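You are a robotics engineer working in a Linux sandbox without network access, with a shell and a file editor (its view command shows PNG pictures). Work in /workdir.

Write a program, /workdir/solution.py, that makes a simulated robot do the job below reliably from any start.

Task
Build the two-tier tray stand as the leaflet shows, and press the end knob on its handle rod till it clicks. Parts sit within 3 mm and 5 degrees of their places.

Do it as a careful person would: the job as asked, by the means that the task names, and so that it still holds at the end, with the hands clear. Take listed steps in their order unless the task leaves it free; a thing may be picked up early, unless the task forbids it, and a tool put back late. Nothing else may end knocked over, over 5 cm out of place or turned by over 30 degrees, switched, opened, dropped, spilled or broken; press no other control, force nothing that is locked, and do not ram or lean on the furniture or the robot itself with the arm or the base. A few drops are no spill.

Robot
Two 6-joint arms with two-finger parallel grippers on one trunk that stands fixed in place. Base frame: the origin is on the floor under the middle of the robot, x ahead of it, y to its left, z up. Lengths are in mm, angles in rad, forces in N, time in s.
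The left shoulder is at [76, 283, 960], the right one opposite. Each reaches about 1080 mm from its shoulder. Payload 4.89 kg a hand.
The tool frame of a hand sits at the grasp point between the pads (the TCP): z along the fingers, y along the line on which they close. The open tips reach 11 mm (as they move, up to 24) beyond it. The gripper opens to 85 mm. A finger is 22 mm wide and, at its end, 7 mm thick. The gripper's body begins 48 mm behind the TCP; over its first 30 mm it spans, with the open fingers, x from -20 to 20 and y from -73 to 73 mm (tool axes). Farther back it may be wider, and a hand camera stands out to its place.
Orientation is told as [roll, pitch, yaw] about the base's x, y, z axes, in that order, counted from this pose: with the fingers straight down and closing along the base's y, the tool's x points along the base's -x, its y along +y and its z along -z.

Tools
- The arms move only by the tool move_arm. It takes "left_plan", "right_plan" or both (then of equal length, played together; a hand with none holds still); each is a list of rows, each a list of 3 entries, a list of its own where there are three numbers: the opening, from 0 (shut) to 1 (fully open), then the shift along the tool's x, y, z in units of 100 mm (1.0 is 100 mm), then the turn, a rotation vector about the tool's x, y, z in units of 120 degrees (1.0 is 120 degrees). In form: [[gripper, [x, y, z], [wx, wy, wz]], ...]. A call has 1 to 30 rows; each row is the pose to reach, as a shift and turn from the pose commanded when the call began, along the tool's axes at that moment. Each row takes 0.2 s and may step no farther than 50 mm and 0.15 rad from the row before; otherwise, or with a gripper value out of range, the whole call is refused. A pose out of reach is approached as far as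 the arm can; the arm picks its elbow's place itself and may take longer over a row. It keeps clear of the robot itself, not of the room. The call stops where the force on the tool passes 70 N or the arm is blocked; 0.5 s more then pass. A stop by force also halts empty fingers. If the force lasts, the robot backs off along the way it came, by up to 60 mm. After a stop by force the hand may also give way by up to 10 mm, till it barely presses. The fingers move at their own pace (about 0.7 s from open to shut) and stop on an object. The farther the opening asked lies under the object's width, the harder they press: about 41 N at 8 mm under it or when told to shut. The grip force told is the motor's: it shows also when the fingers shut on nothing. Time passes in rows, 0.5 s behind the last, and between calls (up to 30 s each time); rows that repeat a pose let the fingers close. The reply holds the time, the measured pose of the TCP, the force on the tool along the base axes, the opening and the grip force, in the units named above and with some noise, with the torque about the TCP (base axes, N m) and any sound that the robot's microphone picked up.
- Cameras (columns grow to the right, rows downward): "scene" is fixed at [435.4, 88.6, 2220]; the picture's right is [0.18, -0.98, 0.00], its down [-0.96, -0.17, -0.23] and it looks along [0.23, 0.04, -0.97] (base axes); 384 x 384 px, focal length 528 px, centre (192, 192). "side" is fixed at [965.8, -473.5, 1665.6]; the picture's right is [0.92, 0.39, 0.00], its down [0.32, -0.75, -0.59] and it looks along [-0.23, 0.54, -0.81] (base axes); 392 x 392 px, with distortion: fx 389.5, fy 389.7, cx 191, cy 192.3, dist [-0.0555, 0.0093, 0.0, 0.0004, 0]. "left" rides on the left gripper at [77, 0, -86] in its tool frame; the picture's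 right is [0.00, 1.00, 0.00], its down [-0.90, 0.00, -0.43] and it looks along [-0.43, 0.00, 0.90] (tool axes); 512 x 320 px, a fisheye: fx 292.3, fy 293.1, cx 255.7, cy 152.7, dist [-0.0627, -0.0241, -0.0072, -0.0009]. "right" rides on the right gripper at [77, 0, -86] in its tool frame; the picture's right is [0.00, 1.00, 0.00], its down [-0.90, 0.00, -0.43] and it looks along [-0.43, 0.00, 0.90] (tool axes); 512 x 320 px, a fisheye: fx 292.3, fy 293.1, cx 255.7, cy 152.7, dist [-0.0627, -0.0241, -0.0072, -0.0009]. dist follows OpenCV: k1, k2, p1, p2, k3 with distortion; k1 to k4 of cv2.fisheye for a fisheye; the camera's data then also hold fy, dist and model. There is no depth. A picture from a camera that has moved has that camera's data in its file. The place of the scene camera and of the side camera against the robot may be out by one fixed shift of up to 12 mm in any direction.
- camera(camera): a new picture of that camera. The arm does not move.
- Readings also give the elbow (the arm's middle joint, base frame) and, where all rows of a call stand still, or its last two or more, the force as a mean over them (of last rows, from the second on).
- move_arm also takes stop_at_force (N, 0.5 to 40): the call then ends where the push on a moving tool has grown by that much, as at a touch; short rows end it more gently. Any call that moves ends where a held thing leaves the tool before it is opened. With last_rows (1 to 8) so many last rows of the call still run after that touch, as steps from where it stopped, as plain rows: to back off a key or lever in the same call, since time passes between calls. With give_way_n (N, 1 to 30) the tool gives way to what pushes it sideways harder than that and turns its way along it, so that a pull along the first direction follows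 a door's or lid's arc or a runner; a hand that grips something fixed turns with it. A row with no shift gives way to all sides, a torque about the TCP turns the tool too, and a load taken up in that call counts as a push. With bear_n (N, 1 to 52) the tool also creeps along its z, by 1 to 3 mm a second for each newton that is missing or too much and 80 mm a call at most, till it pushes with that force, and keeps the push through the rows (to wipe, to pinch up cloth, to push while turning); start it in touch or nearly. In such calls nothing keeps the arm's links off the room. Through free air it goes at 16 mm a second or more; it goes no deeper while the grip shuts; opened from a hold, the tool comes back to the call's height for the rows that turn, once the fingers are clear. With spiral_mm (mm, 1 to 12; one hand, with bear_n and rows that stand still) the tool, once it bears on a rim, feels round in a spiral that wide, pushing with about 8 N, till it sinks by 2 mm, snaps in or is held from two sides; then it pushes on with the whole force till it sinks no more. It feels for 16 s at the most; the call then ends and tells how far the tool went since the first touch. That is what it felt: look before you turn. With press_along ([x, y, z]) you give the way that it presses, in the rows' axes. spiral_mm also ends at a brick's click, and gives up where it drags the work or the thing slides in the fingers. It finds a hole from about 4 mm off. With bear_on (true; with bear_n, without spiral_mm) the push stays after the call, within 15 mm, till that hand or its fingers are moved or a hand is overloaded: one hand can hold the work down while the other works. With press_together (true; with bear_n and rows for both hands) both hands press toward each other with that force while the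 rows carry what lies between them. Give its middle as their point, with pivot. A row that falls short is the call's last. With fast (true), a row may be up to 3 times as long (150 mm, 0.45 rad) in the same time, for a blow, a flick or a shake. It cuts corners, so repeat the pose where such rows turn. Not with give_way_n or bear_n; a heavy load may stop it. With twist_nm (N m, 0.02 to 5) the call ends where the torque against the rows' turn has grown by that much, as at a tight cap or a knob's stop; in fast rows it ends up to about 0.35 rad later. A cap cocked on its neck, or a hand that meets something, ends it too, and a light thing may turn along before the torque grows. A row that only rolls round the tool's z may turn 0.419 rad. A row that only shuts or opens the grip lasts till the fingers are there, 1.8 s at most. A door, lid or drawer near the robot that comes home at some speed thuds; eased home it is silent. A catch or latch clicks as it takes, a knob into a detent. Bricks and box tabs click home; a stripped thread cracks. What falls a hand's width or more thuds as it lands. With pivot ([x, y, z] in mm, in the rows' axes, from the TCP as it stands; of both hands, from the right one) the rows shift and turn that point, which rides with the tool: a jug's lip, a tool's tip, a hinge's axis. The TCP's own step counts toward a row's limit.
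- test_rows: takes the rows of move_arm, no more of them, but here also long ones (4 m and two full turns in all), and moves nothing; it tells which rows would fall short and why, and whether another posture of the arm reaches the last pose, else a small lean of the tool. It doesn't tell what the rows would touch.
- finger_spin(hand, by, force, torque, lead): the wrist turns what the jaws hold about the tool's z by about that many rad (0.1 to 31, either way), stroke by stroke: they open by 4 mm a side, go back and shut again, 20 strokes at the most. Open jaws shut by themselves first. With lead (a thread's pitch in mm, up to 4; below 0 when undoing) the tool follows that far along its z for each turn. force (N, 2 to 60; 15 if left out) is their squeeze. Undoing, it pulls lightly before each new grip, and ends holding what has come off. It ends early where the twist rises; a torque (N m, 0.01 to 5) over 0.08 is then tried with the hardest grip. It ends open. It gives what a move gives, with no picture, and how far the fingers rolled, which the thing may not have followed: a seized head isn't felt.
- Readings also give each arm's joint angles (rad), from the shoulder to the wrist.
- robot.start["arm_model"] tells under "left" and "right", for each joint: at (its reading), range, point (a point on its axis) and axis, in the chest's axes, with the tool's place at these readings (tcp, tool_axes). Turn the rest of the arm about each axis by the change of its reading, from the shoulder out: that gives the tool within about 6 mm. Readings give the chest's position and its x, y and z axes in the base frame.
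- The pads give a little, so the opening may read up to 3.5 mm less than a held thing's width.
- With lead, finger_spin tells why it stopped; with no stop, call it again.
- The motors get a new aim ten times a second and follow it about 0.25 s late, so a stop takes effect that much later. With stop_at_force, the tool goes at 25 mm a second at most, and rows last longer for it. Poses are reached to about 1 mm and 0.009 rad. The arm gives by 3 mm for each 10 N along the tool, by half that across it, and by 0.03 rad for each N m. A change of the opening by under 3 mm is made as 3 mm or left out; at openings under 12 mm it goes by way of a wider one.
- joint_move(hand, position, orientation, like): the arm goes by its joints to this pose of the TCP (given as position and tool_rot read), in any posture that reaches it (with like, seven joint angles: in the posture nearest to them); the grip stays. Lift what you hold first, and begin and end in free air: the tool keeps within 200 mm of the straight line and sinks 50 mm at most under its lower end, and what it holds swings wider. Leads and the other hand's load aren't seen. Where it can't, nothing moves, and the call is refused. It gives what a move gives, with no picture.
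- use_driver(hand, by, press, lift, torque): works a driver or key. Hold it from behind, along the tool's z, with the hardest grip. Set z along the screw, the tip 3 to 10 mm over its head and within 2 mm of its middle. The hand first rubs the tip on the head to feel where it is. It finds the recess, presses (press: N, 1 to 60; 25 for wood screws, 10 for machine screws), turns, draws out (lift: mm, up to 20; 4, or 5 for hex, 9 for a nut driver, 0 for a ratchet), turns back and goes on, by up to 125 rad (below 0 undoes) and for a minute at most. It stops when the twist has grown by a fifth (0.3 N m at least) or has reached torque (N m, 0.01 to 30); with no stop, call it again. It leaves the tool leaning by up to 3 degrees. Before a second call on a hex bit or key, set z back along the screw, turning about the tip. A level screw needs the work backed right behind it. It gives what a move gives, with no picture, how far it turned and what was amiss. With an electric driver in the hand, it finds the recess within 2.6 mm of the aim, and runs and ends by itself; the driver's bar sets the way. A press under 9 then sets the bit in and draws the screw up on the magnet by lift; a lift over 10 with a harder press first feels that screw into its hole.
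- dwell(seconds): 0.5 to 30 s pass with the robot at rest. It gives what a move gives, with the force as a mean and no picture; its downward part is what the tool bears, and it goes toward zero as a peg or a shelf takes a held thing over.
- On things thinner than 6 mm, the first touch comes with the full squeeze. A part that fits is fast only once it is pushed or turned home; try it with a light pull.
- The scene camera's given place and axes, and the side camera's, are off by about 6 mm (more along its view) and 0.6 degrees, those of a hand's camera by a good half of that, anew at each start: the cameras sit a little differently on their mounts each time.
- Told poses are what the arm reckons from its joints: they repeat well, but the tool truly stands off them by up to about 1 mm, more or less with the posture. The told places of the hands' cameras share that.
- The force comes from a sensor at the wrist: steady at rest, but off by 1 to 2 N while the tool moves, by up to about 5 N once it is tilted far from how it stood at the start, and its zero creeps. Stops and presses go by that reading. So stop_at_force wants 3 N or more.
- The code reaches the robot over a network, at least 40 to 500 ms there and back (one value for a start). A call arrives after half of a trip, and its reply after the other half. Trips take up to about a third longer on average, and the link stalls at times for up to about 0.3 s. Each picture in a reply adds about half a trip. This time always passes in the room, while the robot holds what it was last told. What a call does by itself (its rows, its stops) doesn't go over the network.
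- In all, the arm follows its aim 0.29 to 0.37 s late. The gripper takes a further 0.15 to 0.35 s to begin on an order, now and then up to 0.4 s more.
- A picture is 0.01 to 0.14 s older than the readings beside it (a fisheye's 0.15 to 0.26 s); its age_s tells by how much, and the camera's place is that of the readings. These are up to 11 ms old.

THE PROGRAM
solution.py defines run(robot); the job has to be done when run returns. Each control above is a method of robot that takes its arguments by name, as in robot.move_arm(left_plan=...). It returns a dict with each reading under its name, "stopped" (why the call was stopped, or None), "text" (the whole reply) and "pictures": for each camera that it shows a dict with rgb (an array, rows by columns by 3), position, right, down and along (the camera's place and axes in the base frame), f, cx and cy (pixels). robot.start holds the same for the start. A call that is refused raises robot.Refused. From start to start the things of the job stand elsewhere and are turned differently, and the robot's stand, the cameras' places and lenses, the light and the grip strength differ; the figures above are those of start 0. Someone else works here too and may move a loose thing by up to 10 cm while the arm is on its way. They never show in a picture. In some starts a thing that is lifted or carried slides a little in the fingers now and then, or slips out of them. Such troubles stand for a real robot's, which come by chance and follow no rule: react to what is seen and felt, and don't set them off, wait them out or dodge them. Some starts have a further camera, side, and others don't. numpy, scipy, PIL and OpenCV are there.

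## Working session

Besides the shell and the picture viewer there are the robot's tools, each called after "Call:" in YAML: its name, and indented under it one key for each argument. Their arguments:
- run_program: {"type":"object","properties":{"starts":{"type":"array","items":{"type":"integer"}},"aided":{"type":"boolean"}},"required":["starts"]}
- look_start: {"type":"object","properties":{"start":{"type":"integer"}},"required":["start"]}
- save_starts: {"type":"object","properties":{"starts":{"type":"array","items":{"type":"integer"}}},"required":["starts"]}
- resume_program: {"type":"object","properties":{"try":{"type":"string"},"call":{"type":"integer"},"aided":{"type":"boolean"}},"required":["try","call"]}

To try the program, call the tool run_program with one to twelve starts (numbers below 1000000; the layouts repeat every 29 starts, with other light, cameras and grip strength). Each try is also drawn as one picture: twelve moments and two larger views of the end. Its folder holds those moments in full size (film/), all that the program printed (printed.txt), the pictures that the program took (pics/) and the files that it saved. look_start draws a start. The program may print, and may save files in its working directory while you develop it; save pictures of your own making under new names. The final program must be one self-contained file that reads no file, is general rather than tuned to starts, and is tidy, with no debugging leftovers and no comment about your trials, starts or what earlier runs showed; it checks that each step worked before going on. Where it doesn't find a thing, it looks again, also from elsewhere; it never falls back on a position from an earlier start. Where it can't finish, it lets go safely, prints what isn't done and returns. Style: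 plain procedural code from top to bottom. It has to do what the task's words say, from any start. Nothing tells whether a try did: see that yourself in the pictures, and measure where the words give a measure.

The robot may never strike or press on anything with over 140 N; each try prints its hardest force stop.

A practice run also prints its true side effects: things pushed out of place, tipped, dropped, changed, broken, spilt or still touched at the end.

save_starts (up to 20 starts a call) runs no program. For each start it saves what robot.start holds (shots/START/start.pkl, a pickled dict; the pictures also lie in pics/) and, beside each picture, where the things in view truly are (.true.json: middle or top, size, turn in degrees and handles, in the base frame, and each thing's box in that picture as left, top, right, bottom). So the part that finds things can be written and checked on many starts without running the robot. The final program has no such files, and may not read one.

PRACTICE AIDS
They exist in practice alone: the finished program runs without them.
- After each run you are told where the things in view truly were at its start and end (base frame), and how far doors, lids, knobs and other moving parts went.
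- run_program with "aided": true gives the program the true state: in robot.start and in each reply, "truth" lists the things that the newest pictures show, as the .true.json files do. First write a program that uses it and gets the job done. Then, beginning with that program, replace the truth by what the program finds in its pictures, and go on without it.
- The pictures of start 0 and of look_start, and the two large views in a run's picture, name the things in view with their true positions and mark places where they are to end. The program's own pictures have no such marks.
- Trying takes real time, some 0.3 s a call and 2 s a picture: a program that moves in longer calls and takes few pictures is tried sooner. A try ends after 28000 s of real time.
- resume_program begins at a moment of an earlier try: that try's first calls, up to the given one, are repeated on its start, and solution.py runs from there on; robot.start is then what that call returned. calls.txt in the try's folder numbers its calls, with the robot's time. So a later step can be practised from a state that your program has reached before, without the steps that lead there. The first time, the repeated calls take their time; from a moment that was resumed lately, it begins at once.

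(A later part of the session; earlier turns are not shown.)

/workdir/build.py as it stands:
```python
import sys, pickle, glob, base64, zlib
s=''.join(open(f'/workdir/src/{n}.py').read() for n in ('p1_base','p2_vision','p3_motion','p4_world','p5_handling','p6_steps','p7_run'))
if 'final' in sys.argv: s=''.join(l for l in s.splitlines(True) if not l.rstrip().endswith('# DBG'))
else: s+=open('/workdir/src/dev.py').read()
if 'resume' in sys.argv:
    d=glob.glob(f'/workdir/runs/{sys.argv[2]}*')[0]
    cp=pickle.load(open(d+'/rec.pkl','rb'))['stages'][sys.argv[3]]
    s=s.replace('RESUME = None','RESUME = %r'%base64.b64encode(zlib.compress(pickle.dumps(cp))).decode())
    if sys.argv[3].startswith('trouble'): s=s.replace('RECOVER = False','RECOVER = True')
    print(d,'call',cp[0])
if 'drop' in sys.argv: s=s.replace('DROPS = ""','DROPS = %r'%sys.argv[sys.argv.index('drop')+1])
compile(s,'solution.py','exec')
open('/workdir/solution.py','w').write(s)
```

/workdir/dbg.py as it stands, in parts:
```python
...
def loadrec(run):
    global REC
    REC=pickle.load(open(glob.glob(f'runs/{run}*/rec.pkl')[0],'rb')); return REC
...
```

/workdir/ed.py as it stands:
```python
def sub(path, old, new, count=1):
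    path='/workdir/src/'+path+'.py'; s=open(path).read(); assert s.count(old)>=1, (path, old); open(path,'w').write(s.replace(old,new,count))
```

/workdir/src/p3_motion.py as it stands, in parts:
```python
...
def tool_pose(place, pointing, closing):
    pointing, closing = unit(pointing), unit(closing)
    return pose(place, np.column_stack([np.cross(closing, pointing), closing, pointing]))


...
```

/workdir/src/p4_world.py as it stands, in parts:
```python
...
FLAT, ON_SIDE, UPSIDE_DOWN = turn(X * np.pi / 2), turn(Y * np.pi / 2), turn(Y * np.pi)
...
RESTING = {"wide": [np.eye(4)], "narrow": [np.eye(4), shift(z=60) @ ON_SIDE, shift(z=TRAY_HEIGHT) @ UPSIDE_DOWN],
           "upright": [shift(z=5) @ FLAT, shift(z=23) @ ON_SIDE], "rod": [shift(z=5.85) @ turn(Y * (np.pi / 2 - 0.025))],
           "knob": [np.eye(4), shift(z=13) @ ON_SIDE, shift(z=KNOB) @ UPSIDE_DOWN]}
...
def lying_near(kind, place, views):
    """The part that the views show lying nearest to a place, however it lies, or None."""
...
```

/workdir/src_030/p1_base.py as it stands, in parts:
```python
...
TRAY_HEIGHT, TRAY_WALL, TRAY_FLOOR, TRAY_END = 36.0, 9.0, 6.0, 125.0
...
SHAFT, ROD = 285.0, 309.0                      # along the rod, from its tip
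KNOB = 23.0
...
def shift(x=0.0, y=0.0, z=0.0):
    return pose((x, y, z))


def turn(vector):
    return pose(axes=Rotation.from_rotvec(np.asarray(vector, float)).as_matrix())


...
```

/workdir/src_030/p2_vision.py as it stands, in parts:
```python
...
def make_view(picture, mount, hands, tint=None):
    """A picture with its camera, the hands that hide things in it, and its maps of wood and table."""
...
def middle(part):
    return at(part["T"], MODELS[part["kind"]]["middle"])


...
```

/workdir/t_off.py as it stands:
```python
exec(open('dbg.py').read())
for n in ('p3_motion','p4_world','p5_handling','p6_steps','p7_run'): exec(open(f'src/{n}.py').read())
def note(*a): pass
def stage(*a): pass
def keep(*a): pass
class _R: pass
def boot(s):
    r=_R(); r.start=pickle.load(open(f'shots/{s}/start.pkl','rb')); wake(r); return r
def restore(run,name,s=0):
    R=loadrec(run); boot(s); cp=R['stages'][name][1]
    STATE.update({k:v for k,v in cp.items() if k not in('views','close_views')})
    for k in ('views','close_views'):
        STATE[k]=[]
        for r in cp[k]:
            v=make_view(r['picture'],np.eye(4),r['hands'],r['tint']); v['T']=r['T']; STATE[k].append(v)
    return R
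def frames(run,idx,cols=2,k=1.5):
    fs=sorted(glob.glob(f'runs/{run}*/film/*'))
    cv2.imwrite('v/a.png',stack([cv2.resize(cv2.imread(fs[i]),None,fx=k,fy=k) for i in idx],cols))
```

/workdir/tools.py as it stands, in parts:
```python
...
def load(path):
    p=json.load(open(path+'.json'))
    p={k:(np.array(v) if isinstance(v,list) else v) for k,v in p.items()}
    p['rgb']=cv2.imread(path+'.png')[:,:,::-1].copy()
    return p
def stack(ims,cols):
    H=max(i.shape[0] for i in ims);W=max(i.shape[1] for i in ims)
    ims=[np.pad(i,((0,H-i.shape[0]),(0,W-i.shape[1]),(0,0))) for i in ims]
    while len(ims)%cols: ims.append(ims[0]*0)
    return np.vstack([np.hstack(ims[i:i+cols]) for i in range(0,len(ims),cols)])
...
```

```bash
cd /workdir && ls start0 start0/pics; python3 - <<'E'
import json,glob
f=sorted(glob.glob('/workdir/shots/0/**/*.true.json',recursive=True)); print(f)
for t in json.load(open(f[0])) if isinstance(json.load(open(f[0])),list) else json.load(open(f[0])).items(): print(t)
E
grep -E "seated (rod|knob)" runs/034*/log.txt | cut -c1-110; grep -E "knob on|press 1 |press 2 |unloaded" runs/034_start80/log.txt runs/034_start73/log.txt | cut -c1-160
```

```text
start0:
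pics

start0/pics:
000_left.json
000_left.png
000_right.json
000_right.png
000_scene.json
000_scene.png
000_side.json
000_side.png
['/workdir/shots/0/pics/000_left.true.json', '/workdir/shots/0/pics/000_right.true.json', '/workdir/shots/0/pics/000_scene.true.json', '/workdir/shots/0/pics/000_side.true.json']
('time_s', 0.0)
('things', [{'name': 'wide pine tray', 'centre': [851.0, 130.0, 758.0], 'size': [287.0, 170.0, 36.0], 'yaw': 66.0, 'tilt': 0, 'foot_top_z': [740.0, 776.0], 'box': [78, 167, 222, 283]}, {'name': 'narrow pine tray', 'centre': [819.0, 474.0, 758.0], 'size': [287.0, 120.0, 36.0], 'yaw': 46.0, 'tilt': 0, 'foot_top_z': [740.0, 776.0], 'box': [256, 151, 366, 275]}, {'name': 'pine upright', 'centre': [795.0, -192.0, 761.0], 'size': [10.0, 46.0, 221.0], 'yaw': 146.0, 'tilt': 90, 'foot_top_z': [756.0, 766.0], 'box': [20, 158, 44, 230]}, {'name': 'pine upright', 'centre': [745.0, -267.0, 761.0], 'size': [10.0, 46.0, 221.0], 'yaw': 146.0, 'tilt': 90, 'foot_top_z': [756.0, 766.0], 'box': [4, 137, 19, 210]}, {'name': 'handle rod', 'centre': [681.0, 159.0, 764.0], 'size': [26.0, 26.0, 309.0], 'yaw': -180.0, 'tilt': 90, 'foot_top_z': [750.0, 778.0], 'box': [69, 144, 235, 161]}, {'name': 'end knob', 'centre': [631.0, 56.0, 751.0], 'size': [26.0, 26.0, 23.0], 'yaw': 78.0, 'tilt': 0, 'foot_top_z': [740.0, 763.0], 'box': [81, 115, 97, 132]}, {'name': 'batten rest', 'centre': [776.0, -233.0, 748.0], 'size': [160.0, 142.0, 16.0], 'yaw': -124.0, 'tilt': 0, 'foot_top_z': [740.0, 756.0], 'box': [2, 147, 49, 224]}, {'name': 'rod rest', 'centre': [680.0, 165.0, 752.0], 'size': [220.0, 30.0, 24.0], 'yaw': -90.0, 'tilt': 0, 'foot_top_z': [740.0, 764.0], 'box': [91, 137, 212, 161]}])
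runs/034_start72/log.txt:229/f110 seated rod [0.74, 0.96, 1.17] [-0.0011, 0.0001, 0.0005]
runs/034_start72/log.txt:276/f132 seated knob [0.9, -0.65, -1.11] [0.0007, 0.0007, 0.0012]
runs/034_start73/log.txt:226/f105 seated rod [1.09, 1.07, 0.59] [0.0009, 0.0003, -0.0027]
runs/034_start73/log.txt:270/f127 seated knob [0.49, -0.14, -0.74] [0.0011, -0.0022, 0.0002]
runs/034_start74/log.txt:216/f98 seated rod [0.69, 0.97, 0.59] [0.0007, -0.0004, 0.0002]
runs/034_start74/log.txt:262/f122 seated knob [-0.2, 0.36, -1.15] [-0.0012, -0.0056, 0.0008]
runs/034_start75/log.txt:229/f125 seated rod [0.28, 0.74, 0.85] [0.001, -0.0019, -0.0009]
runs/034_start75/log.txt:276/f147 seated knob [0.11, -0.14, -0.62] [-0.004, -0.0012, -0.0002]
runs/034_start76/log.txt:244/f119 seated rod [0.37, 0.85, 0.23] [-0.0002, 0.0005, -0.0]
runs/034_start76/log.txt:286/f141 seated knob [-0.06, -0.5, -0.27] [0.0002, -0.0056, 0.0009]
runs/034_start77/log.txt:251/f108 seated rod [0.34, 1.09, 0.9] [-0.0013, 0.0027, 0.0003]
runs/034_start77/log.txt:296/f132 seated knob [0.09, -0.68, -0.67] [-0.0013, -0.0052, 0.0002]
runs/034_start78/log.txt:242/f114 seated rod [0.14, 0.89, 0.94] [0.0011, -0.0004, -0.0001]
runs/034_start78/log.txt:289/f136 seated knob [-0.04, -0.5, -1.5] [-0.0009, -0.0025, -0.0005]
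runs/034_start80/log.txt:226/f104 seated rod [0.03, 0.96, -0.17] [-0.0003, 0.0001, 0.0011]
runs/034_start80/log.txt:269/f126 seated knob [0.53, -0.61, 0.11] [0.0005, -0.001, 0.0003]
runs/034_start81/log.txt:260/f126 seated rod [0.77, 0.87, 1.27] [-0.0005, 0.0031, -0.001]
runs/034_start81/log.txt:304/f148 seated knob [0.2, -0.02, -0.48] [-0.0026, -0.0014, 0.0013]
runs/034_start82/log.txt:226/f115 seated rod [0.4, 0.83, 1.38] [0.0021, -0.0029, -0.0019]
runs/034_start82/log.txt:275/f455 seated knob [0.81, -0.62, -1.35] [-0.0031, -0.0016, -0.0011]
runs/034_start83/log.txt:244/f113 seated rod [0.01, 0.84, 1.14] [-0.0005, 0.0018, -0.0007]
runs/034_start83/log.txt:288/f135 seated knob [-0.41, -0.5, -0.99] [-0.0009, -0.0018, -0.0003]
runs/034_start84/log.txt:245/f123 seated rod [1.21, 0.92, 0.57] [0.0009, -0.0002, -0.0035]
runs/034_start84/log.txt:319/f474 seated knob [0.38, 0.04, 0.18] [-0.0017, -0.0023, 0.0006]
runs/034_start80/log.txt:254/f124 knob on [1.0, 0.0, -0.4] [0.56, 0.06, -7.91]
runs/034_start80/log.txt:255/f124 press 1 [0.71, 0.11, -9.19] [0.9, -3.5, -0.9] [-1.7, 3.8, -0.8] [830.8, 315.3, 953.3]
runs/034_start80/log.txt:256/f124 press 2 [1.06, 0.17, -9.05] [1.1, -6.5, -1.1] [-1.8, 7.1, -1.1] [830.8, 315.1, 953.3]
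runs/034_start80/log.txt:261/f124 unloaded [0.9, 0.2, -1.2] [-2.3, 0.1, -1.2] [0.64, 0.53, -9.4]
runs/034_start73/log.txt:255/f125 knob on [-0.1, 0.3, 0.4] [0.11, 0.5, -8.23]
runs/034_start73/log.txt:256/f125 press 1 [-0.28, 0.46, -9.91] [-0.2, -3.2, 0.3] [-0.1, 3.7, 0.9] [832.5, 339.2, 955.1]
runs/034_start73/log.txt:257/f125 press 2 [0.72, 0.65, -10.11] [-0.6, -5.4, 0.4] [0.3, 6.2, 0.7] [832.2, 339.2, 955.1]
runs/034_start73/log.txt:262/f125 unloaded [-0.1, -1.1, -0.7] [0.8, 2.0, 1.3] [0.2, 0.69, -10.78]
```

View /workdir/start0/pics/000_scene.png

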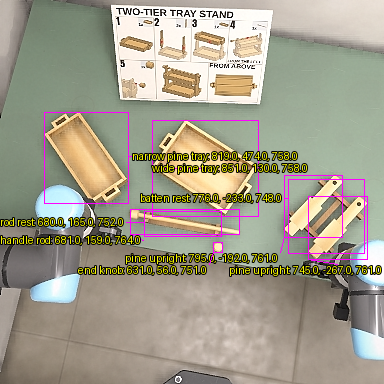

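```bash
cd /workdir && cat > t_rod.py <<'E'
import pickle,glob,numpy as np,sys
def rel(truth):
    d={}
    for t in truth: d.setdefault(t['name'],[]).append(t)
    if 'wide pine tray' not in d or 'handle rod' not in d: return None
    w=d['wide pine tray'][0]; a=np.radians(w['yaw']); u=np.array([np.cos(a),np.sin(a),0]); u*=np.sign(u[1]); v=np.cross(u,[0,0,1])
    f=lambda n,e=u:np.mean([(np.array(t['centre'])-w['centre'])@e for t in d[n]]) if n in d and (n!='pine upright' or len(d[n])==2) else np.nan
    return [f('pine upright'),f('narrow pine tray'),f('handle rod'),f('end knob'),f('handle rod',v),f('end knob',v),f('narrow pine tray',v)]
rows=[]
for d in sorted(sum((glob.glob('runs/%s_*'%k) for k in sys.argv[1:]),[])):
    R=pickle.load(open(d+'/rec.pkl','rb'))
    if 'fetch knob' not in R['stages']: continue
    c0=R['stages']['fetch rod'][0]; c=R['stages']['fetch knob'][0]
    V=[v for v in R['views'] if v.get('truth')]
    z=[rel(v['truth']) for v in V if c0<v['call']][:1]; a=[rel(v['truth']) for v in V if v['call']<=c][-1]; b=rel(V[-1]['truth'])
    if a and b: rows.append(((z[0] or [np.nan]*2)[:2])+a[:3]+b)
rows=np.array(rows); np.set_printoptions(precision=1,suppress=True,linewidth=150)
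print('before rod: upr nar | after rod: upr nar rod | end: upr nar rod knob | across: rod knob nar', len(rows))
for f in (np.nanmean,np.nanstd,np.nanmin,np.nanmax): print(f.__name__,f(rows,0))
E
python3 t_rod.py 028 030 034
```

```text
before rod: upr nar | after rod: upr nar rod | end: upr nar rod knob | across: rod knob nar 35
nanmean [   0.    -0.2   -0.2   -0.5    5.8   -0.2   -0.5    4.4 -149.6   -0.3   -0.1   -0.4]
nanstd [0.3 0.4 0.4 0.5 1.1 0.4 0.5 0.8 0.8 0.6 0.8 0.5]
nanmin [  -1.    -1.    -1.    -1.     3.    -1.    -1.     3.  -151.    -1.3   -2.    -1. ]
nanmax [   0.5    0.1    0.5    0.1    9.     0.5    0.1    6.  -148.     1.     2.     0. ]
```

```bash
cd /workdir && cat >> t_rod.py <<'E'
out=[]
for d in sorted(sum((glob.glob('runs/%s_*'%k) for k in sys.argv[1:]),[])):
    R=pickle.load(open(d+'/rec.pkl','rb'))
    if 'press knob' not in R['stages']: continue
    c=R['stages']['press knob'][0]; c1=R['stages']['fetch knob'][0]
    V=[v for v in R['views'] if v.get('truth')]
    a=[rel(v['truth']) for v in V if v['call']<=c1][-1]; m=[rel(v['truth']) for v in V if v['call']>c][0]; b=rel(V[-1]['truth'])
    if a and m and b: out.append([a[2],m[2],b[2]])
out=np.array(out); print(len(out),out.mean(0),out.std(0)); print(out.T)
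E
python3 t_rod.py 028 030 034 | tail -7
```

```text
nanstd [0.3 0.4 0.4 0.5 1.1 0.4 0.5 0.8 0.8 0.6 0.8 0.5]
nanmin [  -1.    -1.    -1.    -1.     3.    -1.    -1.     3.  -151.    -1.3   -2.    -1. ]
nanmax [   0.5    0.1    0.5    0.1    9.     0.5    0.1    6.  -148.     1.     2.     0. ]
35 [5.8 4.5 4.4] [1.1 1.1 0.8]
[[9.  6.  6.1 5.  6.  3.  4.  6.  6.9 5.  6.  4.  6.  7.  7.  8.  6.  6.  5.  5.  6.  6.  6.  6.  5.  6.  6.  5.  6.  6.  4.1 5.  7.  6.  6. ]
 [7.  6.  4.  4.  5.  3.  4.  5.  3.9 4.  6.  3.  4.  4.  6.  7.  5.  4.  5.  4.  4.  4.  4.  5.  5.  6.  4.9 3.  4.  5.  2.1 3.  5.  6.  4. ]
 [6.  6.  4.  3.  4.  3.  3.  6.  4.9 4.  5.  4.  5.  5.  5.  6.  4.  4.  4.  4.  4.  4.  4.  4.  5.  5.  5.  4.  4.  5.  3.1 4.  5.1 5.  4. ]]
```

```bash
cd /workdir && cat > e1.py <<'E'
from ed import sub
sub('p6_steps','''fingers = tool_pose((-11, 0, ROD + 11), X, -Y)''','''fingers = tool_pose((-11, 0, ROD + 12.5), X, -Y)''')
E
python3 e1.py && python3 build.py drop upright:right:0.35:2:40,upright:left:0.35:2:30,knob:right:0.4:2:30,rod:left:0.5:2:40,narrow:left:0.4:2:30
```

```text
(no output)
```

Call:
run_program:
  starts: [85,86,87,88,89,90,91,92,93,94]
  aided: true

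```text
start 85: the program ran to its end; ended at 740 s after 335 calls; force stops 0; side effects: none; picture: runs/035_start85/film.png
truly, at the start (base frame, mm): wide pine tray middle [897.0, 70.0, 758.0], turned -89.0 degrees; narrow pine tray middle [889.0, 429.0, 758.0], turned -80.0 degrees; pine upright middle [815.0, -168.0, 761.0], turned 177.0 degrees; pine upright middle [810.0, -258.0, 761.0], turned 177.0 degrees; handle rod middle [772.0, 201.0, 764.0], turned -179.0 degrees; end knob middle [725.0, -41.0, 751.0], turned 75.0 degrees; rod rest middle [771.0, 208.0, 752.0], turned -89.0 degrees; batten rest middle [819.0, -213.0, 748.0], turned -93.0 degrees
truly, at the end (base frame, mm): wide pine tray middle [891.0, 117.0, 758.0], turned -90.0 degrees; narrow pine tray middle [755.0, 115.0, 778.0], turned -87.0 degrees; pine upright middle [891.0, -14.0, 855.0], turned -90.0 degrees; pine upright middle [891.0, 248.0, 855.0], turned -91.0 degrees; handle rod middle [775.0, 200.0, 764.0], turned -3.0 degrees; end knob middle [725.0, -41.0, 751.0], turned 75.0 degrees; rod rest middle [775.0, 208.0, 752.0], turned -93.0 degrees
narrow: the part slipped out of the left hand
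narrow: no narrow is to be seen
narrow: no narrow is to be seen
narrow: no narrow is to be seen
narrow: no narrow is to be seen
narrow: no narrow is to be seen
Not done: narrow, rod, knob

start 86: the program ran to its end; ended at 782 s after 418 calls; force stops 0; side effects: none; picture: runs/035_start86/film.png
truly, at the start (base frame, mm): wide pine tray middle [817.0, 19.0, 758.0], turned -94.0 degrees; narrow pine tray middle [943.0, 334.0, 758.0], turned 91.0 degrees; pine upright middle [706.0, -225.0, 761.0], turned 176.0 degrees; pine upright middle [700.0, -315.0, 761.0], turned 176.0 degrees; handle rod middle [672.0, 149.0, 764.0], turned -172.0 degrees; end knob middle [681.0, -109.0, 751.0], turned 134.0 degrees; batten rest middle [710.0, -271.0, 748.0], turned -94.0 degrees; rod rest middle [670.0, 155.0, 752.0], turned -82.0 degrees
truly, at the end (base frame, mm): wide pine tray middle [816.0, 17.0, 758.0], turned -93.0 degrees; narrow pine tray middle [816.0, 17.0, 883.0], turned 87.0 degrees; pine upright middle [824.0, 148.0, 855.0], turned -93.0 degrees; pine upright middle [808.0, -113.0, 855.0], turned -93.0 degrees; handle rod middle [816.0, 22.0, 945.0], turned 177.0 degrees; end knob middle [807.0, -132.0, 945.0], turned -3.0 degrees; batten rest middle [710.0, -271.0, 748.0], turned -94.0 degrees; rod rest middle [670.0, 158.0, 752.0], turned -82.0 degrees
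rod: the part slipped out of the left hand
knob: the part slipped out of the right hand

start 87: the program ran to its end; ended at 520 s after 304 calls; force stops 0; side effects: none; picture: runs/035_start87/film.png
truly, at the start (base frame, mm): wide pine tray middle [851.0, 130.0, 758.0], turned 66.0 degrees; narrow pine tray middle [819.0, 474.0, 758.0], turned 46.0 degrees; pine upright middle [795.0, -192.0, 761.0], turned 146.0 degrees; pine upright middle [745.0, -267.0, 761.0], turned 146.0 degrees; handle rod middle [681.0, 159.0, 764.0], turned -180.0 degrees; end knob middle [631.0, 56.0, 751.0], turned 78.0 degrees; batten rest middle [776.0, -233.0, 748.0], turned -124.0 degrees; rod rest middle [680.0, 165.0, 752.0], turned -90.0 degrees
truly, at the end (base frame, mm): wide pine tray middle [840.0, 99.0, 758.0], turned 90.0 degrees; narrow pine tray middle [840.0, 98.0, 883.0], turned 90.0 degrees; pine upright middle [839.0, -32.0, 855.0], turned -90.0 degrees; pine upright middle [841.0, 229.0, 855.0], turned -90.0 degrees; handle rod middle [840.0, 104.0, 945.0], turned 0.0 degrees; end knob middle [839.0, -50.0, 945.0], turned 0.0 degrees; batten rest middle [776.0, -233.0, 748.0], turned -124.0 degrees; rod rest middle [680.0, 165.0, 752.0], turned -90.0 degrees

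start 88: the program ran to its end; ended at 633 s after 357 calls; force stops 0; side effects: none; picture: runs/035_start88/film.png
truly, at the start (base frame, mm): wide pine tray middle [831.0, 17.0, 758.0], turned -78.0 degrees; narrow pine tray middle [802.0, 345.0, 758.0], turned 48.0 degrees; pine upright middle [773.0, -302.0, 761.0], turned -171.0 degrees; pine upright middle [787.0, -391.0, 761.0], turned -171.0 degrees; handle rod middle [675.0, -61.0, 764.0], turned 176.0 degrees; end knob middle [798.0, -180.0, 751.0], turned -80.0 degrees; batten rest middle [786.0, -345.0, 748.0], turned -81.0 degrees; rod rest middle [675.0, -54.0, 752.0], turned -94.0 degrees
truly, at the end (base frame, mm): wide pine tray middle [839.0, 21.0, 758.0], turned -90.0 degrees; narrow pine tray middle [839.0, 21.0, 883.0], turned 90.0 degrees; pine upright middle [840.0, 151.0, 855.0], turned -90.0 degrees; pine upright middle [839.0, -110.0, 855.0], turned -90.0 degrees; handle rod middle [839.0, 28.0, 945.0], turned 0.0 degrees; end knob middle [839.0, -126.0, 945.0], turned 180.0 degrees; batten rest middle [786.0, -345.0, 748.0], turned -81.0 degrees
left upright: the part slipped out of the right hand

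start 89: the program ran to its end; ended at 596 s after 333 calls; force stops 0; side effects: none; picture: runs/035_start89/film.png
truly, at the start (base frame, mm): wide pine tray middle [852.0, 57.0, 758.0], turned -89.0 degrees; narrow pine tray middle [908.0, 395.0, 758.0], turned 1.0 degrees; pine upright middle [813.0, -236.0, 761.0], turned 174.0 degrees; pine upright middle [805.0, -325.0, 761.0], turned 174.0 degrees; handle rod middle [684.0, 75.0, 764.0], turned -169.0 degrees; end knob middle [775.0, -138.0, 751.0], turned -28.0 degrees; rod rest middle [682.0, 81.0, 752.0], turned -79.0 degrees; batten rest middle [815.0, -281.0, 748.0], turned -96.0 degrees
truly, at the end (base frame, mm): wide pine tray middle [851.0, 57.0, 758.0], turned -89.0 degrees; narrow pine tray middle [851.0, 56.0, 883.0], turned 91.0 degrees; pine upright middle [849.0, 188.0, 855.0], turned -89.0 degrees; pine upright middle [854.0, -74.0, 855.0], turned -89.0 degrees; handle rod middle [851.0, 62.0, 945.0], turned 1.0 degrees; end knob middle [854.0, -92.0, 945.0], turned -179.0 degrees; batten rest middle [815.0, -281.0, 748.0], turned -96.0 degrees
left upright: the part slipped out of the right hand
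knob: the part slipped out of the right hand

start 90: the program ran to its end; ended at 782 s after 401 calls; force stops 0; side effects: none; picture: runs/035_start90/film.png
truly, at the start (base frame, mm): wide pine tray middle [818.0, 78.0, 758.0], turned -92.0 degrees; narrow pine tray middle [853.0, 515.0, 758.0], turned 45.0 degrees; pine upright middle [797.0, -175.0, 761.0], turned 164.0 degrees; pine upright middle [772.0, -262.0, 761.0], turned 164.0 degrees; handle rod middle [673.0, 191.0, 764.0], turned -171.0 degrees; end knob middle [832.0, -369.0, 751.0], turned -97.0 degrees; batten rest middle [791.0, -220.0, 748.0], turned -106.0 degrees; rod rest middle [671.0, 197.0, 752.0], turned -81.0 degrees
truly, at the end (base frame, mm): wide pine tray middle [818.0, 78.0, 758.0], turned -92.0 degrees; narrow pine tray middle [817.0, 78.0, 883.0], turned 88.0 degrees; pine upright middle [812.0, -53.0, 855.0], turned -92.0 degrees; pine upright middle [823.0, 209.0, 855.0], turned -92.0 degrees; handle rod middle [817.0, 84.0, 945.0], turned -2.0 degrees; end knob middle [811.0, -70.0, 945.0], turned 178.0 degrees; rod rest middle [671.0, 197.0, 752.0], turned -81.0 degrees; batten rest middle [792.0, -223.0, 748.0], turned -105.0 degrees
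left upright: the part slipped out of the right hand
knob: the part slipped out of the right hand

start 91: the program ran to its end; ended at 796 s after 437 calls; force stops 0; side effects: none; picture: runs/035_start91/film.png
truly, at the start (base frame, mm): wide pine tray middle [895.0, 229.0, 758.0], turned -101.0 degrees; narrow pine tray middle [789.0, 570.0, 758.0], turned -113.0 degrees; pine upright middle [695.0, -70.0, 761.0], turned -176.0 degrees; pine upright middle [702.0, -160.0, 761.0], turned -176.0 degrees; handle rod middle [652.0, 203.0, 764.0], turned -171.0 degrees; end knob middle [723.0, 217.0, 751.0], turned -19.0 degrees; batten rest middle [705.0, -114.0, 748.0], turned -86.0 degrees; rod rest middle [651.0, 209.0, 752.0], turned -81.0 degrees
truly, at the end (base frame, mm): wide pine tray middle [848.0, 119.0, 758.0], turned -89.0 degrees; narrow pine tray middle [847.0, 119.0, 883.0], turned -89.0 degrees; pine upright middle [849.0, -12.0, 855.0], turned -89.0 degrees; pine upright middle [847.0, 250.0, 855.0], turned -89.0 degrees; handle rod middle [847.0, 123.0, 945.0], turned 1.0 degrees; end knob middle [849.0, -31.0, 945.0], turned 1.0 degrees; rod rest middle [650.0, 209.0, 752.0], turned -81.0 degrees
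rod: the part slipped out of the left hand
knob: the part slipped out of the right hand

start 92: the program ran to its end; ended at 775 s after 395 calls; force stops 0; side effects: none; picture: runs/035_start92/film.png
truly, at the start (base frame, mm): wide pine tray middle [880.0, 144.0, 758.0], turned -90.0 degrees; narrow pine tray middle [887.0, 438.0, 758.0], turned -25.0 degrees; pine upright middle [731.0, -140.0, 761.0], turned -151.0 degrees; pine upright middle [775.0, -219.0, 761.0], turned -151.0 degrees; handle rod middle [666.0, 180.0, 764.0], turned -180.0 degrees; end knob middle [912.0, -49.0, 751.0], turned 131.0 degrees; batten rest middle [759.0, -177.0, 748.0], turned -61.0 degrees; rod rest middle [666.0, 186.0, 752.0], turned -90.0 degrees
truly, at the end (base frame, mm): wide pine tray middle [840.0, 121.0, 758.0], turned -90.0 degrees; narrow pine tray middle [840.0, 120.0, 883.0], turned -90.0 degrees; pine upright middle [839.0, 252.0, 855.0], turned -90.0 degrees; pine upright middle [841.0, -10.0, 855.0], turned -90.0 degrees; handle rod middle [839.0, 127.0, 945.0], turned 0.0 degrees; end knob middle [840.0, -27.0, 945.0], turned 0.0 degrees; rod rest middle [666.0, 186.0, 752.0], turned -90.0 degrees
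left upright: the part is far off its way
narrow: the part slipped out of the left hand
knob: the part slipped out of the right hand

start 93: the program ran to its end; ended at 792 s after 435 calls; force stops 0; side effects: none; picture: runs/035_start93/film.png
truly, at the start (base frame, mm): wide pine tray middle [842.0, 31.0, 758.0], turned 97.0 degrees; narrow pine tray middle [829.0, 396.0, 758.0], turned -108.0 degrees; pine upright middle [786.0, -218.0, 761.0], turned 162.0 degrees; pine upright middle [758.0, -304.0, 761.0], turned 162.0 degrees; handle rod middle [678.0, 86.0, 764.0], turned 177.0 degrees; end knob middle [635.0, -131.0, 751.0], turned 10.0 degrees; batten rest middle [778.0, -263.0, 748.0], turned -108.0 degrees; rod rest middle [677.0, 92.0, 752.0], turned -93.0 degrees
truly, at the end (base frame, mm): wide pine tray middle [838.0, 67.0, 758.0], turned 90.0 degrees; narrow pine tray middle [838.0, 66.0, 883.0], turned -90.0 degrees; pine upright middle [838.0, 198.0, 855.0], turned -90.0 degrees; pine upright middle [838.0, -64.0, 855.0], turned -90.0 degrees; handle rod middle [838.0, 73.0, 945.0], turned 0.0 degrees; end knob middle [838.0, -81.0, 945.0], turned 180.0 degrees; batten rest middle [778.0, -263.0, 748.0], turned -108.0 degrees
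narrow: the part slipped out of the left hand
knob: the part slipped out of the right hand

start 94: the program ran to its end; ended at 879 s after 369 calls; force stops 0; side effects: none; picture: runs/035_start94/film.png
truly, at the start (base frame, mm): wide pine tray middle [836.0, 162.0, 758.0], turned -90.0 degrees; narrow pine tray middle [792.0, 554.0, 758.0], turned 18.0 degrees; pine upright middle [780.0, -184.0, 761.0], turned 176.0 degrees; pine upright middle [775.0, -274.0, 761.0], turned 176.0 degrees; handle rod middle [683.0, 94.0, 764.0], turned -179.0 degrees; end knob middle [825.0, -109.0, 751.0], turned 7.0 degrees; batten rest middle [784.0, -230.0, 748.0], turned -94.0 degrees; rod rest middle [683.0, 101.0, 752.0], turned -89.0 degrees
truly, at the end (base frame, mm): wide pine tray middle [836.0, 162.0, 758.0], turned -90.0 degrees; narrow pine tray middle [836.0, 162.0, 883.0], turned 90.0 degrees; pine upright middle [838.0, 31.0, 855.0], turned -90.0 degrees; pine upright middle [836.0, 293.0, 855.0], turned -90.0 degrees; handle rod middle [836.0, 167.0, 945.0], turned 0.0 degrees; end knob middle [838.0, 13.0, 945.0], turned -180.0 degrees; batten rest middle [789.0, -233.0, 748.0], turned -93.0 degrees
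knob: the part slipped out of the right hand
```

```bash
cd /workdir && grep -vE "calib|parts " runs/035_start85/log.txt | cut -c1-170 | awk '/stage fetch narrow/{f=1} f' | head -75; rm -f v/a.png; python3 - <<'E'
exec(open('/workdir/t_off.py').read())
R=loadrec('035_start85')
c=R['stages']['trouble narrow 0'][0]
V=[v for v in R['views'] if v['call']>c][3:9]
print([v['call'] for v in V]); print([t for t in V[0]['truth'] if 'narrow' in t['name']])
cv2.imwrite('v/a.png',stack([cv2.cvtColor(v['picture']['rgb'],cv2.COLOR_RGB2BGR) for v in V],3))
E
```

```text
149/f83 === stage fetch narrow t 270.00
149/f83 located narrow [890.07, 430.82, 757.71] [-0.0, -0.0, 1.0] [0.98, 0.18, 0.0] 0.95
149/f83   grasp 8.28 (left [835.49, 420.63, 774.63] [0.0, 0.0, -1.0] [-0.18, 0.98, 0.0] 25.00)
152/f84   again narrow [890.6, 429.87, 757.58] 0.98 320.46
154/f85   again narrow [890.54, 429.85, 757.5] 0.98 239.89
154/f86   again narrow [890.63, 429.72, 757.48] 0.99 560.31
158/f86 gripped narrow 8.60 [-0.8, 0.2, 1.8] [0.18, -1.15, -0.02]
160/f87   in hand left narrow change [0.0, -0.48, -0.05] [-0.0027, 0.0001, -0.0021] 0.91 114.90
160/f87   carry at 1019.18 0
161/f87 TEST DROP narrow left [889.5, 116.94, 1012.31] [0.0, -0.0, 1.0]
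164/f87 TROUBLE narrow the part slipped out of the left hand 
164/f87 === stage trouble narrow 0 t 304.50
175/f89   measured [891.52, 118.98, 740.36] 0.37 ((0.80 1448.41))
175/f91   measured [891.57, 118.91, 740.32] 0.31 ((0.68 770.13) (0.10 1185.79))
175/f92   measured [891.05, 119.2, 740.72] 0.63 ((0.66 783.94) (0.15 1062.65))
175/f92 === stage fetch narrow t 326.60
181/f93   tried narrow [909.83, 106.75, 1101.88] [0.26, -0.43, 0.86] 0.18 920.58
181/f94   tried narrow [903.96, 113.22, 1159.22] [0.47, 0.0, 0.88] 0.14 957.37
181/f95   tried narrow [922.24, 108.79, 1105.94] [0.19, -0.4, 0.9] 0.19 1042.40
181/f96   tried narrow [917.39, 103.53, 1095.53] [0.24, -0.36, 0.9] 0.17 1073.53
181/f97   tried narrow [913.04, 105.9, 1101.41] [0.22, -0.45, 0.87] 0.18 916.66
181/f98   tried narrow [907.9, 110.4, 1068.76] [0.53, 0.12, 0.84] 0.15 1228.55
181/f99   tried narrow [908.25, 122.58, 1113.32] [0.16, -0.42, 0.89] 0.23 1100.55
181/f100   tried narrow [912.8, 105.86, 1067.74] [0.56, 0.11, 0.82] 0.17 1206.48
181/f101   tried narrow [926.99, 91.08, 857.61] [0.01, -0.85, 0.52] 0.28 739.78
181/f102   tried narrow [926.13, 92.15, 859.54] [-0.01, -0.85, 0.52] 0.31 790.47
181/f103   tried narrow [954.72, 173.58, 912.32] [-0.23, 0.93, 0.28] 0.26 651.69
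181/f104   tried narrow [925.25, 92.26, 860.96] [-0.02, -0.85, 0.53] 0.29 700.53
181/f105   tried narrow [954.61, 174.0, 909.39] [-0.22, 0.93, 0.28] 0.26 645.15
181/f106   tried narrow [965.87, 116.19, 891.09] [-0.11, -0.93, 0.35] 0.24 667.57
181/f107   tried narrow [937.95, 92.74, 872.2] [0.06, -0.85, 0.52] 0.27 693.14
181/f108   tried narrow [927.15, 86.88, 862.78] [0.06, -0.86, 0.51] 0.27 648.91
187/f109   tried narrow [1044.4, 130.69, 730.19] [-0.66, -0.27, 0.7] 0.20 664.13
187/f110   tried narrow [1045.27, 128.38, 728.88] [-0.65, -0.29, 0.7] 0.22 644.13
187/f111   tried narrow [1038.38, 128.61, 737.89] [-0.33, -0.2, 0.92] 0.22 567.87
187/f112   tried narrow [1034.56, 123.8, 740.59] [-0.42, -0.26, 0.87] 0.29 587.57
187/f113   tried narrow [1090.34, 107.07, 763.07] [0.89, 0.45, 0.01] 0.25 566.85
187/f114   tried narrow [1073.07, 109.05, 779.64] [0.9, 0.33, 0.29] 0.34 616.42
187/f115   tried narrow [1059.21, 116.61, 794.64] [0.9, 0.27, 0.33] 0.39 651.97
187/f116   tried narrow [956.68, 41.51, 821.04] [0.01, -0.93, 0.38] 0.28 714.98
187/f117   tried narrow [1064.19, 109.01, 791.53] [0.89, 0.31, 0.32] 0.38 631.85
187/f118   tried narrow [1070.09, 110.12, 785.29] [0.87, 0.36, 0.34] 0.33 608.91
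187/f119   tried narrow [1064.08, 109.51, 791.39] [0.9, 0.32, 0.31] 0.37 632.52
187/f120   tried narrow [1092.04, 107.22, 763.72] [0.9, 0.44, -0.05] 0.23 593.59
187/f121   tried narrow [1051.53, 130.92, 740.64] [0.24, -0.32, -0.91] 0.29 416.95
187/f122   tried narrow [1059.21, 133.41, 737.3] [0.15, -0.4, -0.9] 0.27 427.35
187/f123   tried narrow [1033.71, 132.37, 772.74] [0.29, -0.71, -0.64] 0.25 573.05
187/f124   tried narrow [1032.45, 137.05, 773.95] [0.27, -0.71, -0.65] 0.27 579.96
187/f125   tried narrow [1027.05, 126.9, 735.79] [0.53, -0.09, -0.85] 0.25 417.21
187/f126   tried narrow [1032.87, 123.6, 746.04] [0.49, -0.18, -0.85] 0.20 458.37
187/f127   tried narrow [1030.88, 124.86, 747.58] [0.49, -0.18, -0.85] 0.19 459.78
187/f128   tried narrow [1022.9, 128.55, 743.54] [0.53, -0.25, -0.81] 0.19 455.92
201/f129   candidate narrow [916.82, 118.45, 756.83] 0.48 0.27 473.13
201/f130   candidate narrow [754.34, 115.0, 773.39] 0.44 0.55 1689.32
207/f131   tried narrow [766.52, 108.94, 778.26] [-0.15, -0.09, 0.98] 0.44 594.04
207/f132   tried narrow [766.59, 108.69, 778.3] [-0.16, -0.09, 0.98] 0.44 600.68
207/f133   tried narrow [766.74, 109.71, 773.73] [-0.13, -0.07, 0.99] 0.44 585.60
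207/f134   tried narrow [764.59, 106.41, 780.35] [-0.13, -0.17, 0.98] 0.47 594.62
207/f135   tried narrow [1077.64, 115.0, 770.86] [0.93, 0.25, 0.26] 0.32 620.86
207/f136   tried narrow [1079.53, 109.8, 774.26] [0.95, 0.22, 0.23] 0.35 621.49
207/f137   tried narrow [1082.82, 109.17, 767.65] [0.95, 0.2, 0.23] 0.36 616.19
207/f138   tried narrow [1089.57, 109.02, 774.94] [0.88, 0.42, 0.21] 0.25 588.54
207/f139   tried narrow [1071.97, 110.42, 782.1] [0.94, 0.23, 0.27] 0.31 630.29
207/f140   tried narrow [1094.13, 108.75, 768.31] [0.9, 0.39, 0.21] 0.26 582.97
207/f141   tried narrow [1090.11, 108.35, 771.95] [0.9, 0.39, 0.19] 0.25 594.41
207/f142   tried narrow [1048.73, 130.37, 746.02] [0.19, -0.34, -0.92] 0.25 418.27
207/f143   tried narrow [1042.96, 111.5, 763.06] [0.3, -0.18, -0.94] 0.21 417.36
207/f144   tried narrow [1050.46, 132.31, 743.58] [0.2, -0.35, -0.92] 0.26 420.60
207/f145   tried narrow [1049.16, 132.0, 744.8] [0.19, -0.36, -0.91] 0.25 421.75
207/f146   tried narrow [1048.93, 128.85, 743.93] [0.2, -0.38, -0.91] 0.24 409.48
207/f147   tried narrow [1038.74, 112.18, 765.32] [0.32, -0.17, -0.93] 0.22 416.73
207/f148   tried narrow [1030.74, 126.53, 756.19] [0.53, -0.33, -0.78] 0.21 546.65
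207/f149   tried narrow [1032.83, 121.91, 758.61] [0.51, -0.31, -0.8] 0.18 484.42
207/f149 TROUBLE narrow no narrow is to be seen 
207/f149 === stage trouble narrow 1 t 410.90
[177, 179, 181, 183, 185, 187]
[{'name': 'narrow pine tray', 'centre': [755.0, 115.0, 778.0], 'size': [287.0, 120.0, 36.0], 'yaw': -87.0, 'tilt': 159, 'foot_top_z': [740.0, 817.0]}]
```

View /workdir/v/a.png

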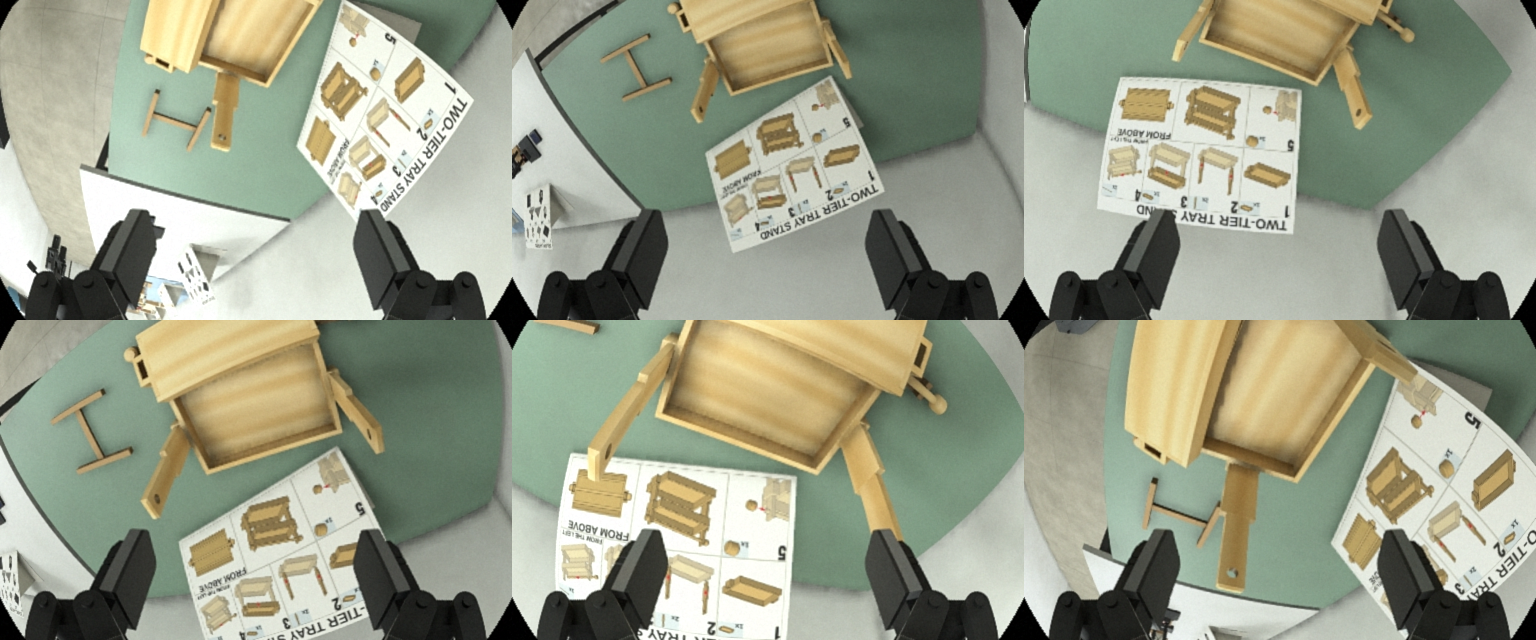

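```bash
cd /workdir && python3 - <<'E'
import re
s=open('src/p2_vision.py').read()
for n in ('scattered','match_poses','rough_scores','best_fits','convincing','evidence','candidates'):
    m=re.search(r'^def %s\(.*?(?=^def |^# ---|\Z)'%n,s,re.S|re.M)
    if m: print(m.group(0).rstrip(),'\n')
print(re.findall(r'^def (\w+)',s,re.M))
E
```

```text
def scattered(T, pivots, steps):
    """Like moved, for many steps at once."""
    change = np.tile(np.eye(4), (len(steps), 1, 1))
    change[:, :3, :3] = Rotation.from_rotvec(steps[:, 3:]).as_matrix()
    change[:, :3, 3] = pivots + steps[:, :3] - (change[:, :3, :3] @ pivots[..., None])[..., 0]
    return change @ T 

def best_fits(kind, poses, views, known, rounds=((300, 1.0), (150, 0.7), (60, 0.45), (20, 0.25))):
    """Start from many poses, improve the most promising, and return their fits to the views, best first.

    Each round keeps so many poses and varies them by a scale, most in the ways that the first view shows least.
    """
    pairs = [(view, edge_maps(view, known)) for view in views]
    for i, (count, scale) in enumerate(rounds):
        poses = leaders(kind, poses, sum(rate(kind, poses, *pair) for pair in (pairs if i else pairs[:1])), count)
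        poses = np.repeat(poses, 15000 // len(poses), 0)
        centres = poses[:, :3, :3] @ MODELS[kind]["middle"] + poses[:, :3, 3]
        sight = unit(centres - at(views[0]["T"]))
        noise = RANDOM.normal(size=(len(poses), 6)) * scale * RANDOM.random((len(poses), 1)) ** 0.5
        depth, roll = ((n * sight).sum(1, keepdims=True) * sight for n in np.hsplit(noise, 2))
        poses = scattered(poses, centres, np.c_[3 * noise[:, :3] + 12 * depth, 0.22 * noise[:, 3:] - 0.19 * roll])
    poses = leaders(kind, poses, sum(rate(kind, poses, *pair) for pair in pairs), 8)
    parts = [make_part(kind, T, 2.5, 0.1 if kind == "knob" else 0.03) for T in poses]
    for part in parts:
        fit([part], views, screens=known)
        note("  tried", kind, middle(part), part["T"][:3, 2], part["score"], part["seen"])  # DBG
    return sorted(parts, key=lambda part: -evidence(part)) 

def convincing(part, ease=0.0):
    seen, score = {"knob": (12, 0.56), "rod": (30, 0.66), "upright": (40, 0.62), "stand": (80, 0.55)}.get(part["kind"], (80, 0.66))
    return part["seen"] > seen and part["score"] > score - ease 

def evidence(part):
    """How much more of the part's edges the pictures bear out than they deny."""
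    return part["seen"] * (part["score"] - 0.5) 

def candidates(views, kind, lying, count, screens):
    """The best places for a part that rests like the pose lying, turned any way about the vertical."""
    model = MODELS[kind]
    middle = at(lying, model["middle"])
    seen = wood_map(views, kind, middle[2] + np.array((-18, 18) if kind in TRAY_SIDE else (0,)), screens)
    degrees = [0] if kind == "knob" else range(0, 180 if kind in TRAY_SIDE else 360, 4)
    poses = [turn(Z * np.radians(d)) @ pose(-middle) @ lying for d in degrees]
    scores = np.array([cv2.filter2D(seen, -1, footprint(kind, T), borderType=cv2.BORDER_CONSTANT) for T in poses])
    best, found = scores.max(0), []
    while len(found) < count and best.max() > 0.4:
        i, j = np.unravel_index(best.argmax(), best.shape)
        found.append((best[i, j], shift(*GRID[i, j], middle[2]) @ poses[scores[:, i, j].argmax()]))
        best[np.linalg.norm(GRID - GRID[i, j], axis=-1) < (30 if kind == "knob" else 70)] = 0
    return found 

['project', 'in_picture', 'read_pixels', 'make_view', 'crosses_boxes', 'crosses_barrels', 'hidden', 'make_part', 'middle', 'convincing', 'evidence', 'visible_edges', 'edge_strength', 'lever', 'search_pose', 'match_edges', 'refine', 'fit', 'direction_of', 'edge_maps', 'rate', 'leaders', 'scattered', 'best_fits', 'top_map', 'wood_map', 'footprint', 'candidates']
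```

```bash
cd /workdir && cat > e1.py <<'E'
from ed import sub
sub('p4_world','''RESTING = {"wide": [np.eye(4)], "narrow": [np.eye(4), shift(z=60) @ ON_SIDE, shift(z=TRAY_HEIGHT) @ UPSIDE_DOWN],
           "upright": [shift(z=5) @ FLAT, shift(z=23) @ ON_SIDE], "rod": [shift(z=5.85) @ turn(Y * (np.pi / 2 - 0.025))],
           "knob": [np.eye(4), shift(z=13) @ ON_SIDE, shift(z=KNOB) @ UPSIDE_DOWN]}
''','''RESTING = {"wide": [np.eye(4)], "rod": [shift(z=5.85) @ turn(Y * (np.pi / 2 - 0.025))],
           "narrow": [shift(z=60 * np.sin(roll) + TRAY_HEIGHT * max(0, -np.cos(roll))) @ turn(Y * roll)
                      for roll in np.array([0, 4, 8, 1, 7, 3, 5, 2, 6]) * np.pi / 8],
           "upright": [shift(z=5) @ FLAT, shift(z=23) @ ON_SIDE],
           "knob": [np.eye(4), shift(z=13) @ ON_SIDE, shift(z=KNOB) @ UPSIDE_DOWN]}
''')
sub('p4_world','''place, 300000 // len(RESTING[kind]))''','''place, 300000 // min(3, len(RESTING[kind])))''')
E
python3 e1.py; cat > t85.py <<'E'
exec(open('/workdir/t_off.py').read())
import time
R=restore('035_start85','trouble narrow 1',27)
def mk(r):
    v=make_view(r['picture'],np.eye(4),r['hands'],r['tint']); v['T']=r['T']; return v
for calls,place in (((183,185,187),(889.5,117,850)),((203,205,207),(754,115,850))):
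    V=sorted([mk(v) for v in R['views'] if v['call'] in calls],key=lambda v:v['T'][2,2]); print(len(V))
    for k in range(2):
        t=time.time(); p=lying_near('narrow',np.array(place,float),V)
        print(p and (middle(p).round(1),p['T'][:3,2].round(2),p['score'],p['seen']),time.time()-t)
E
python3 t85.py
```

```text
3
None 47.50162315368652
None 46.61993670463562
3
(array([755.9, 115.8, 777. ]), array([-0.36, -0.02,  0.93]), np.float64(0.7076785038127231), np.float64(692.7560977970833)) 40.962013959884644
None 42.21335434913635
```

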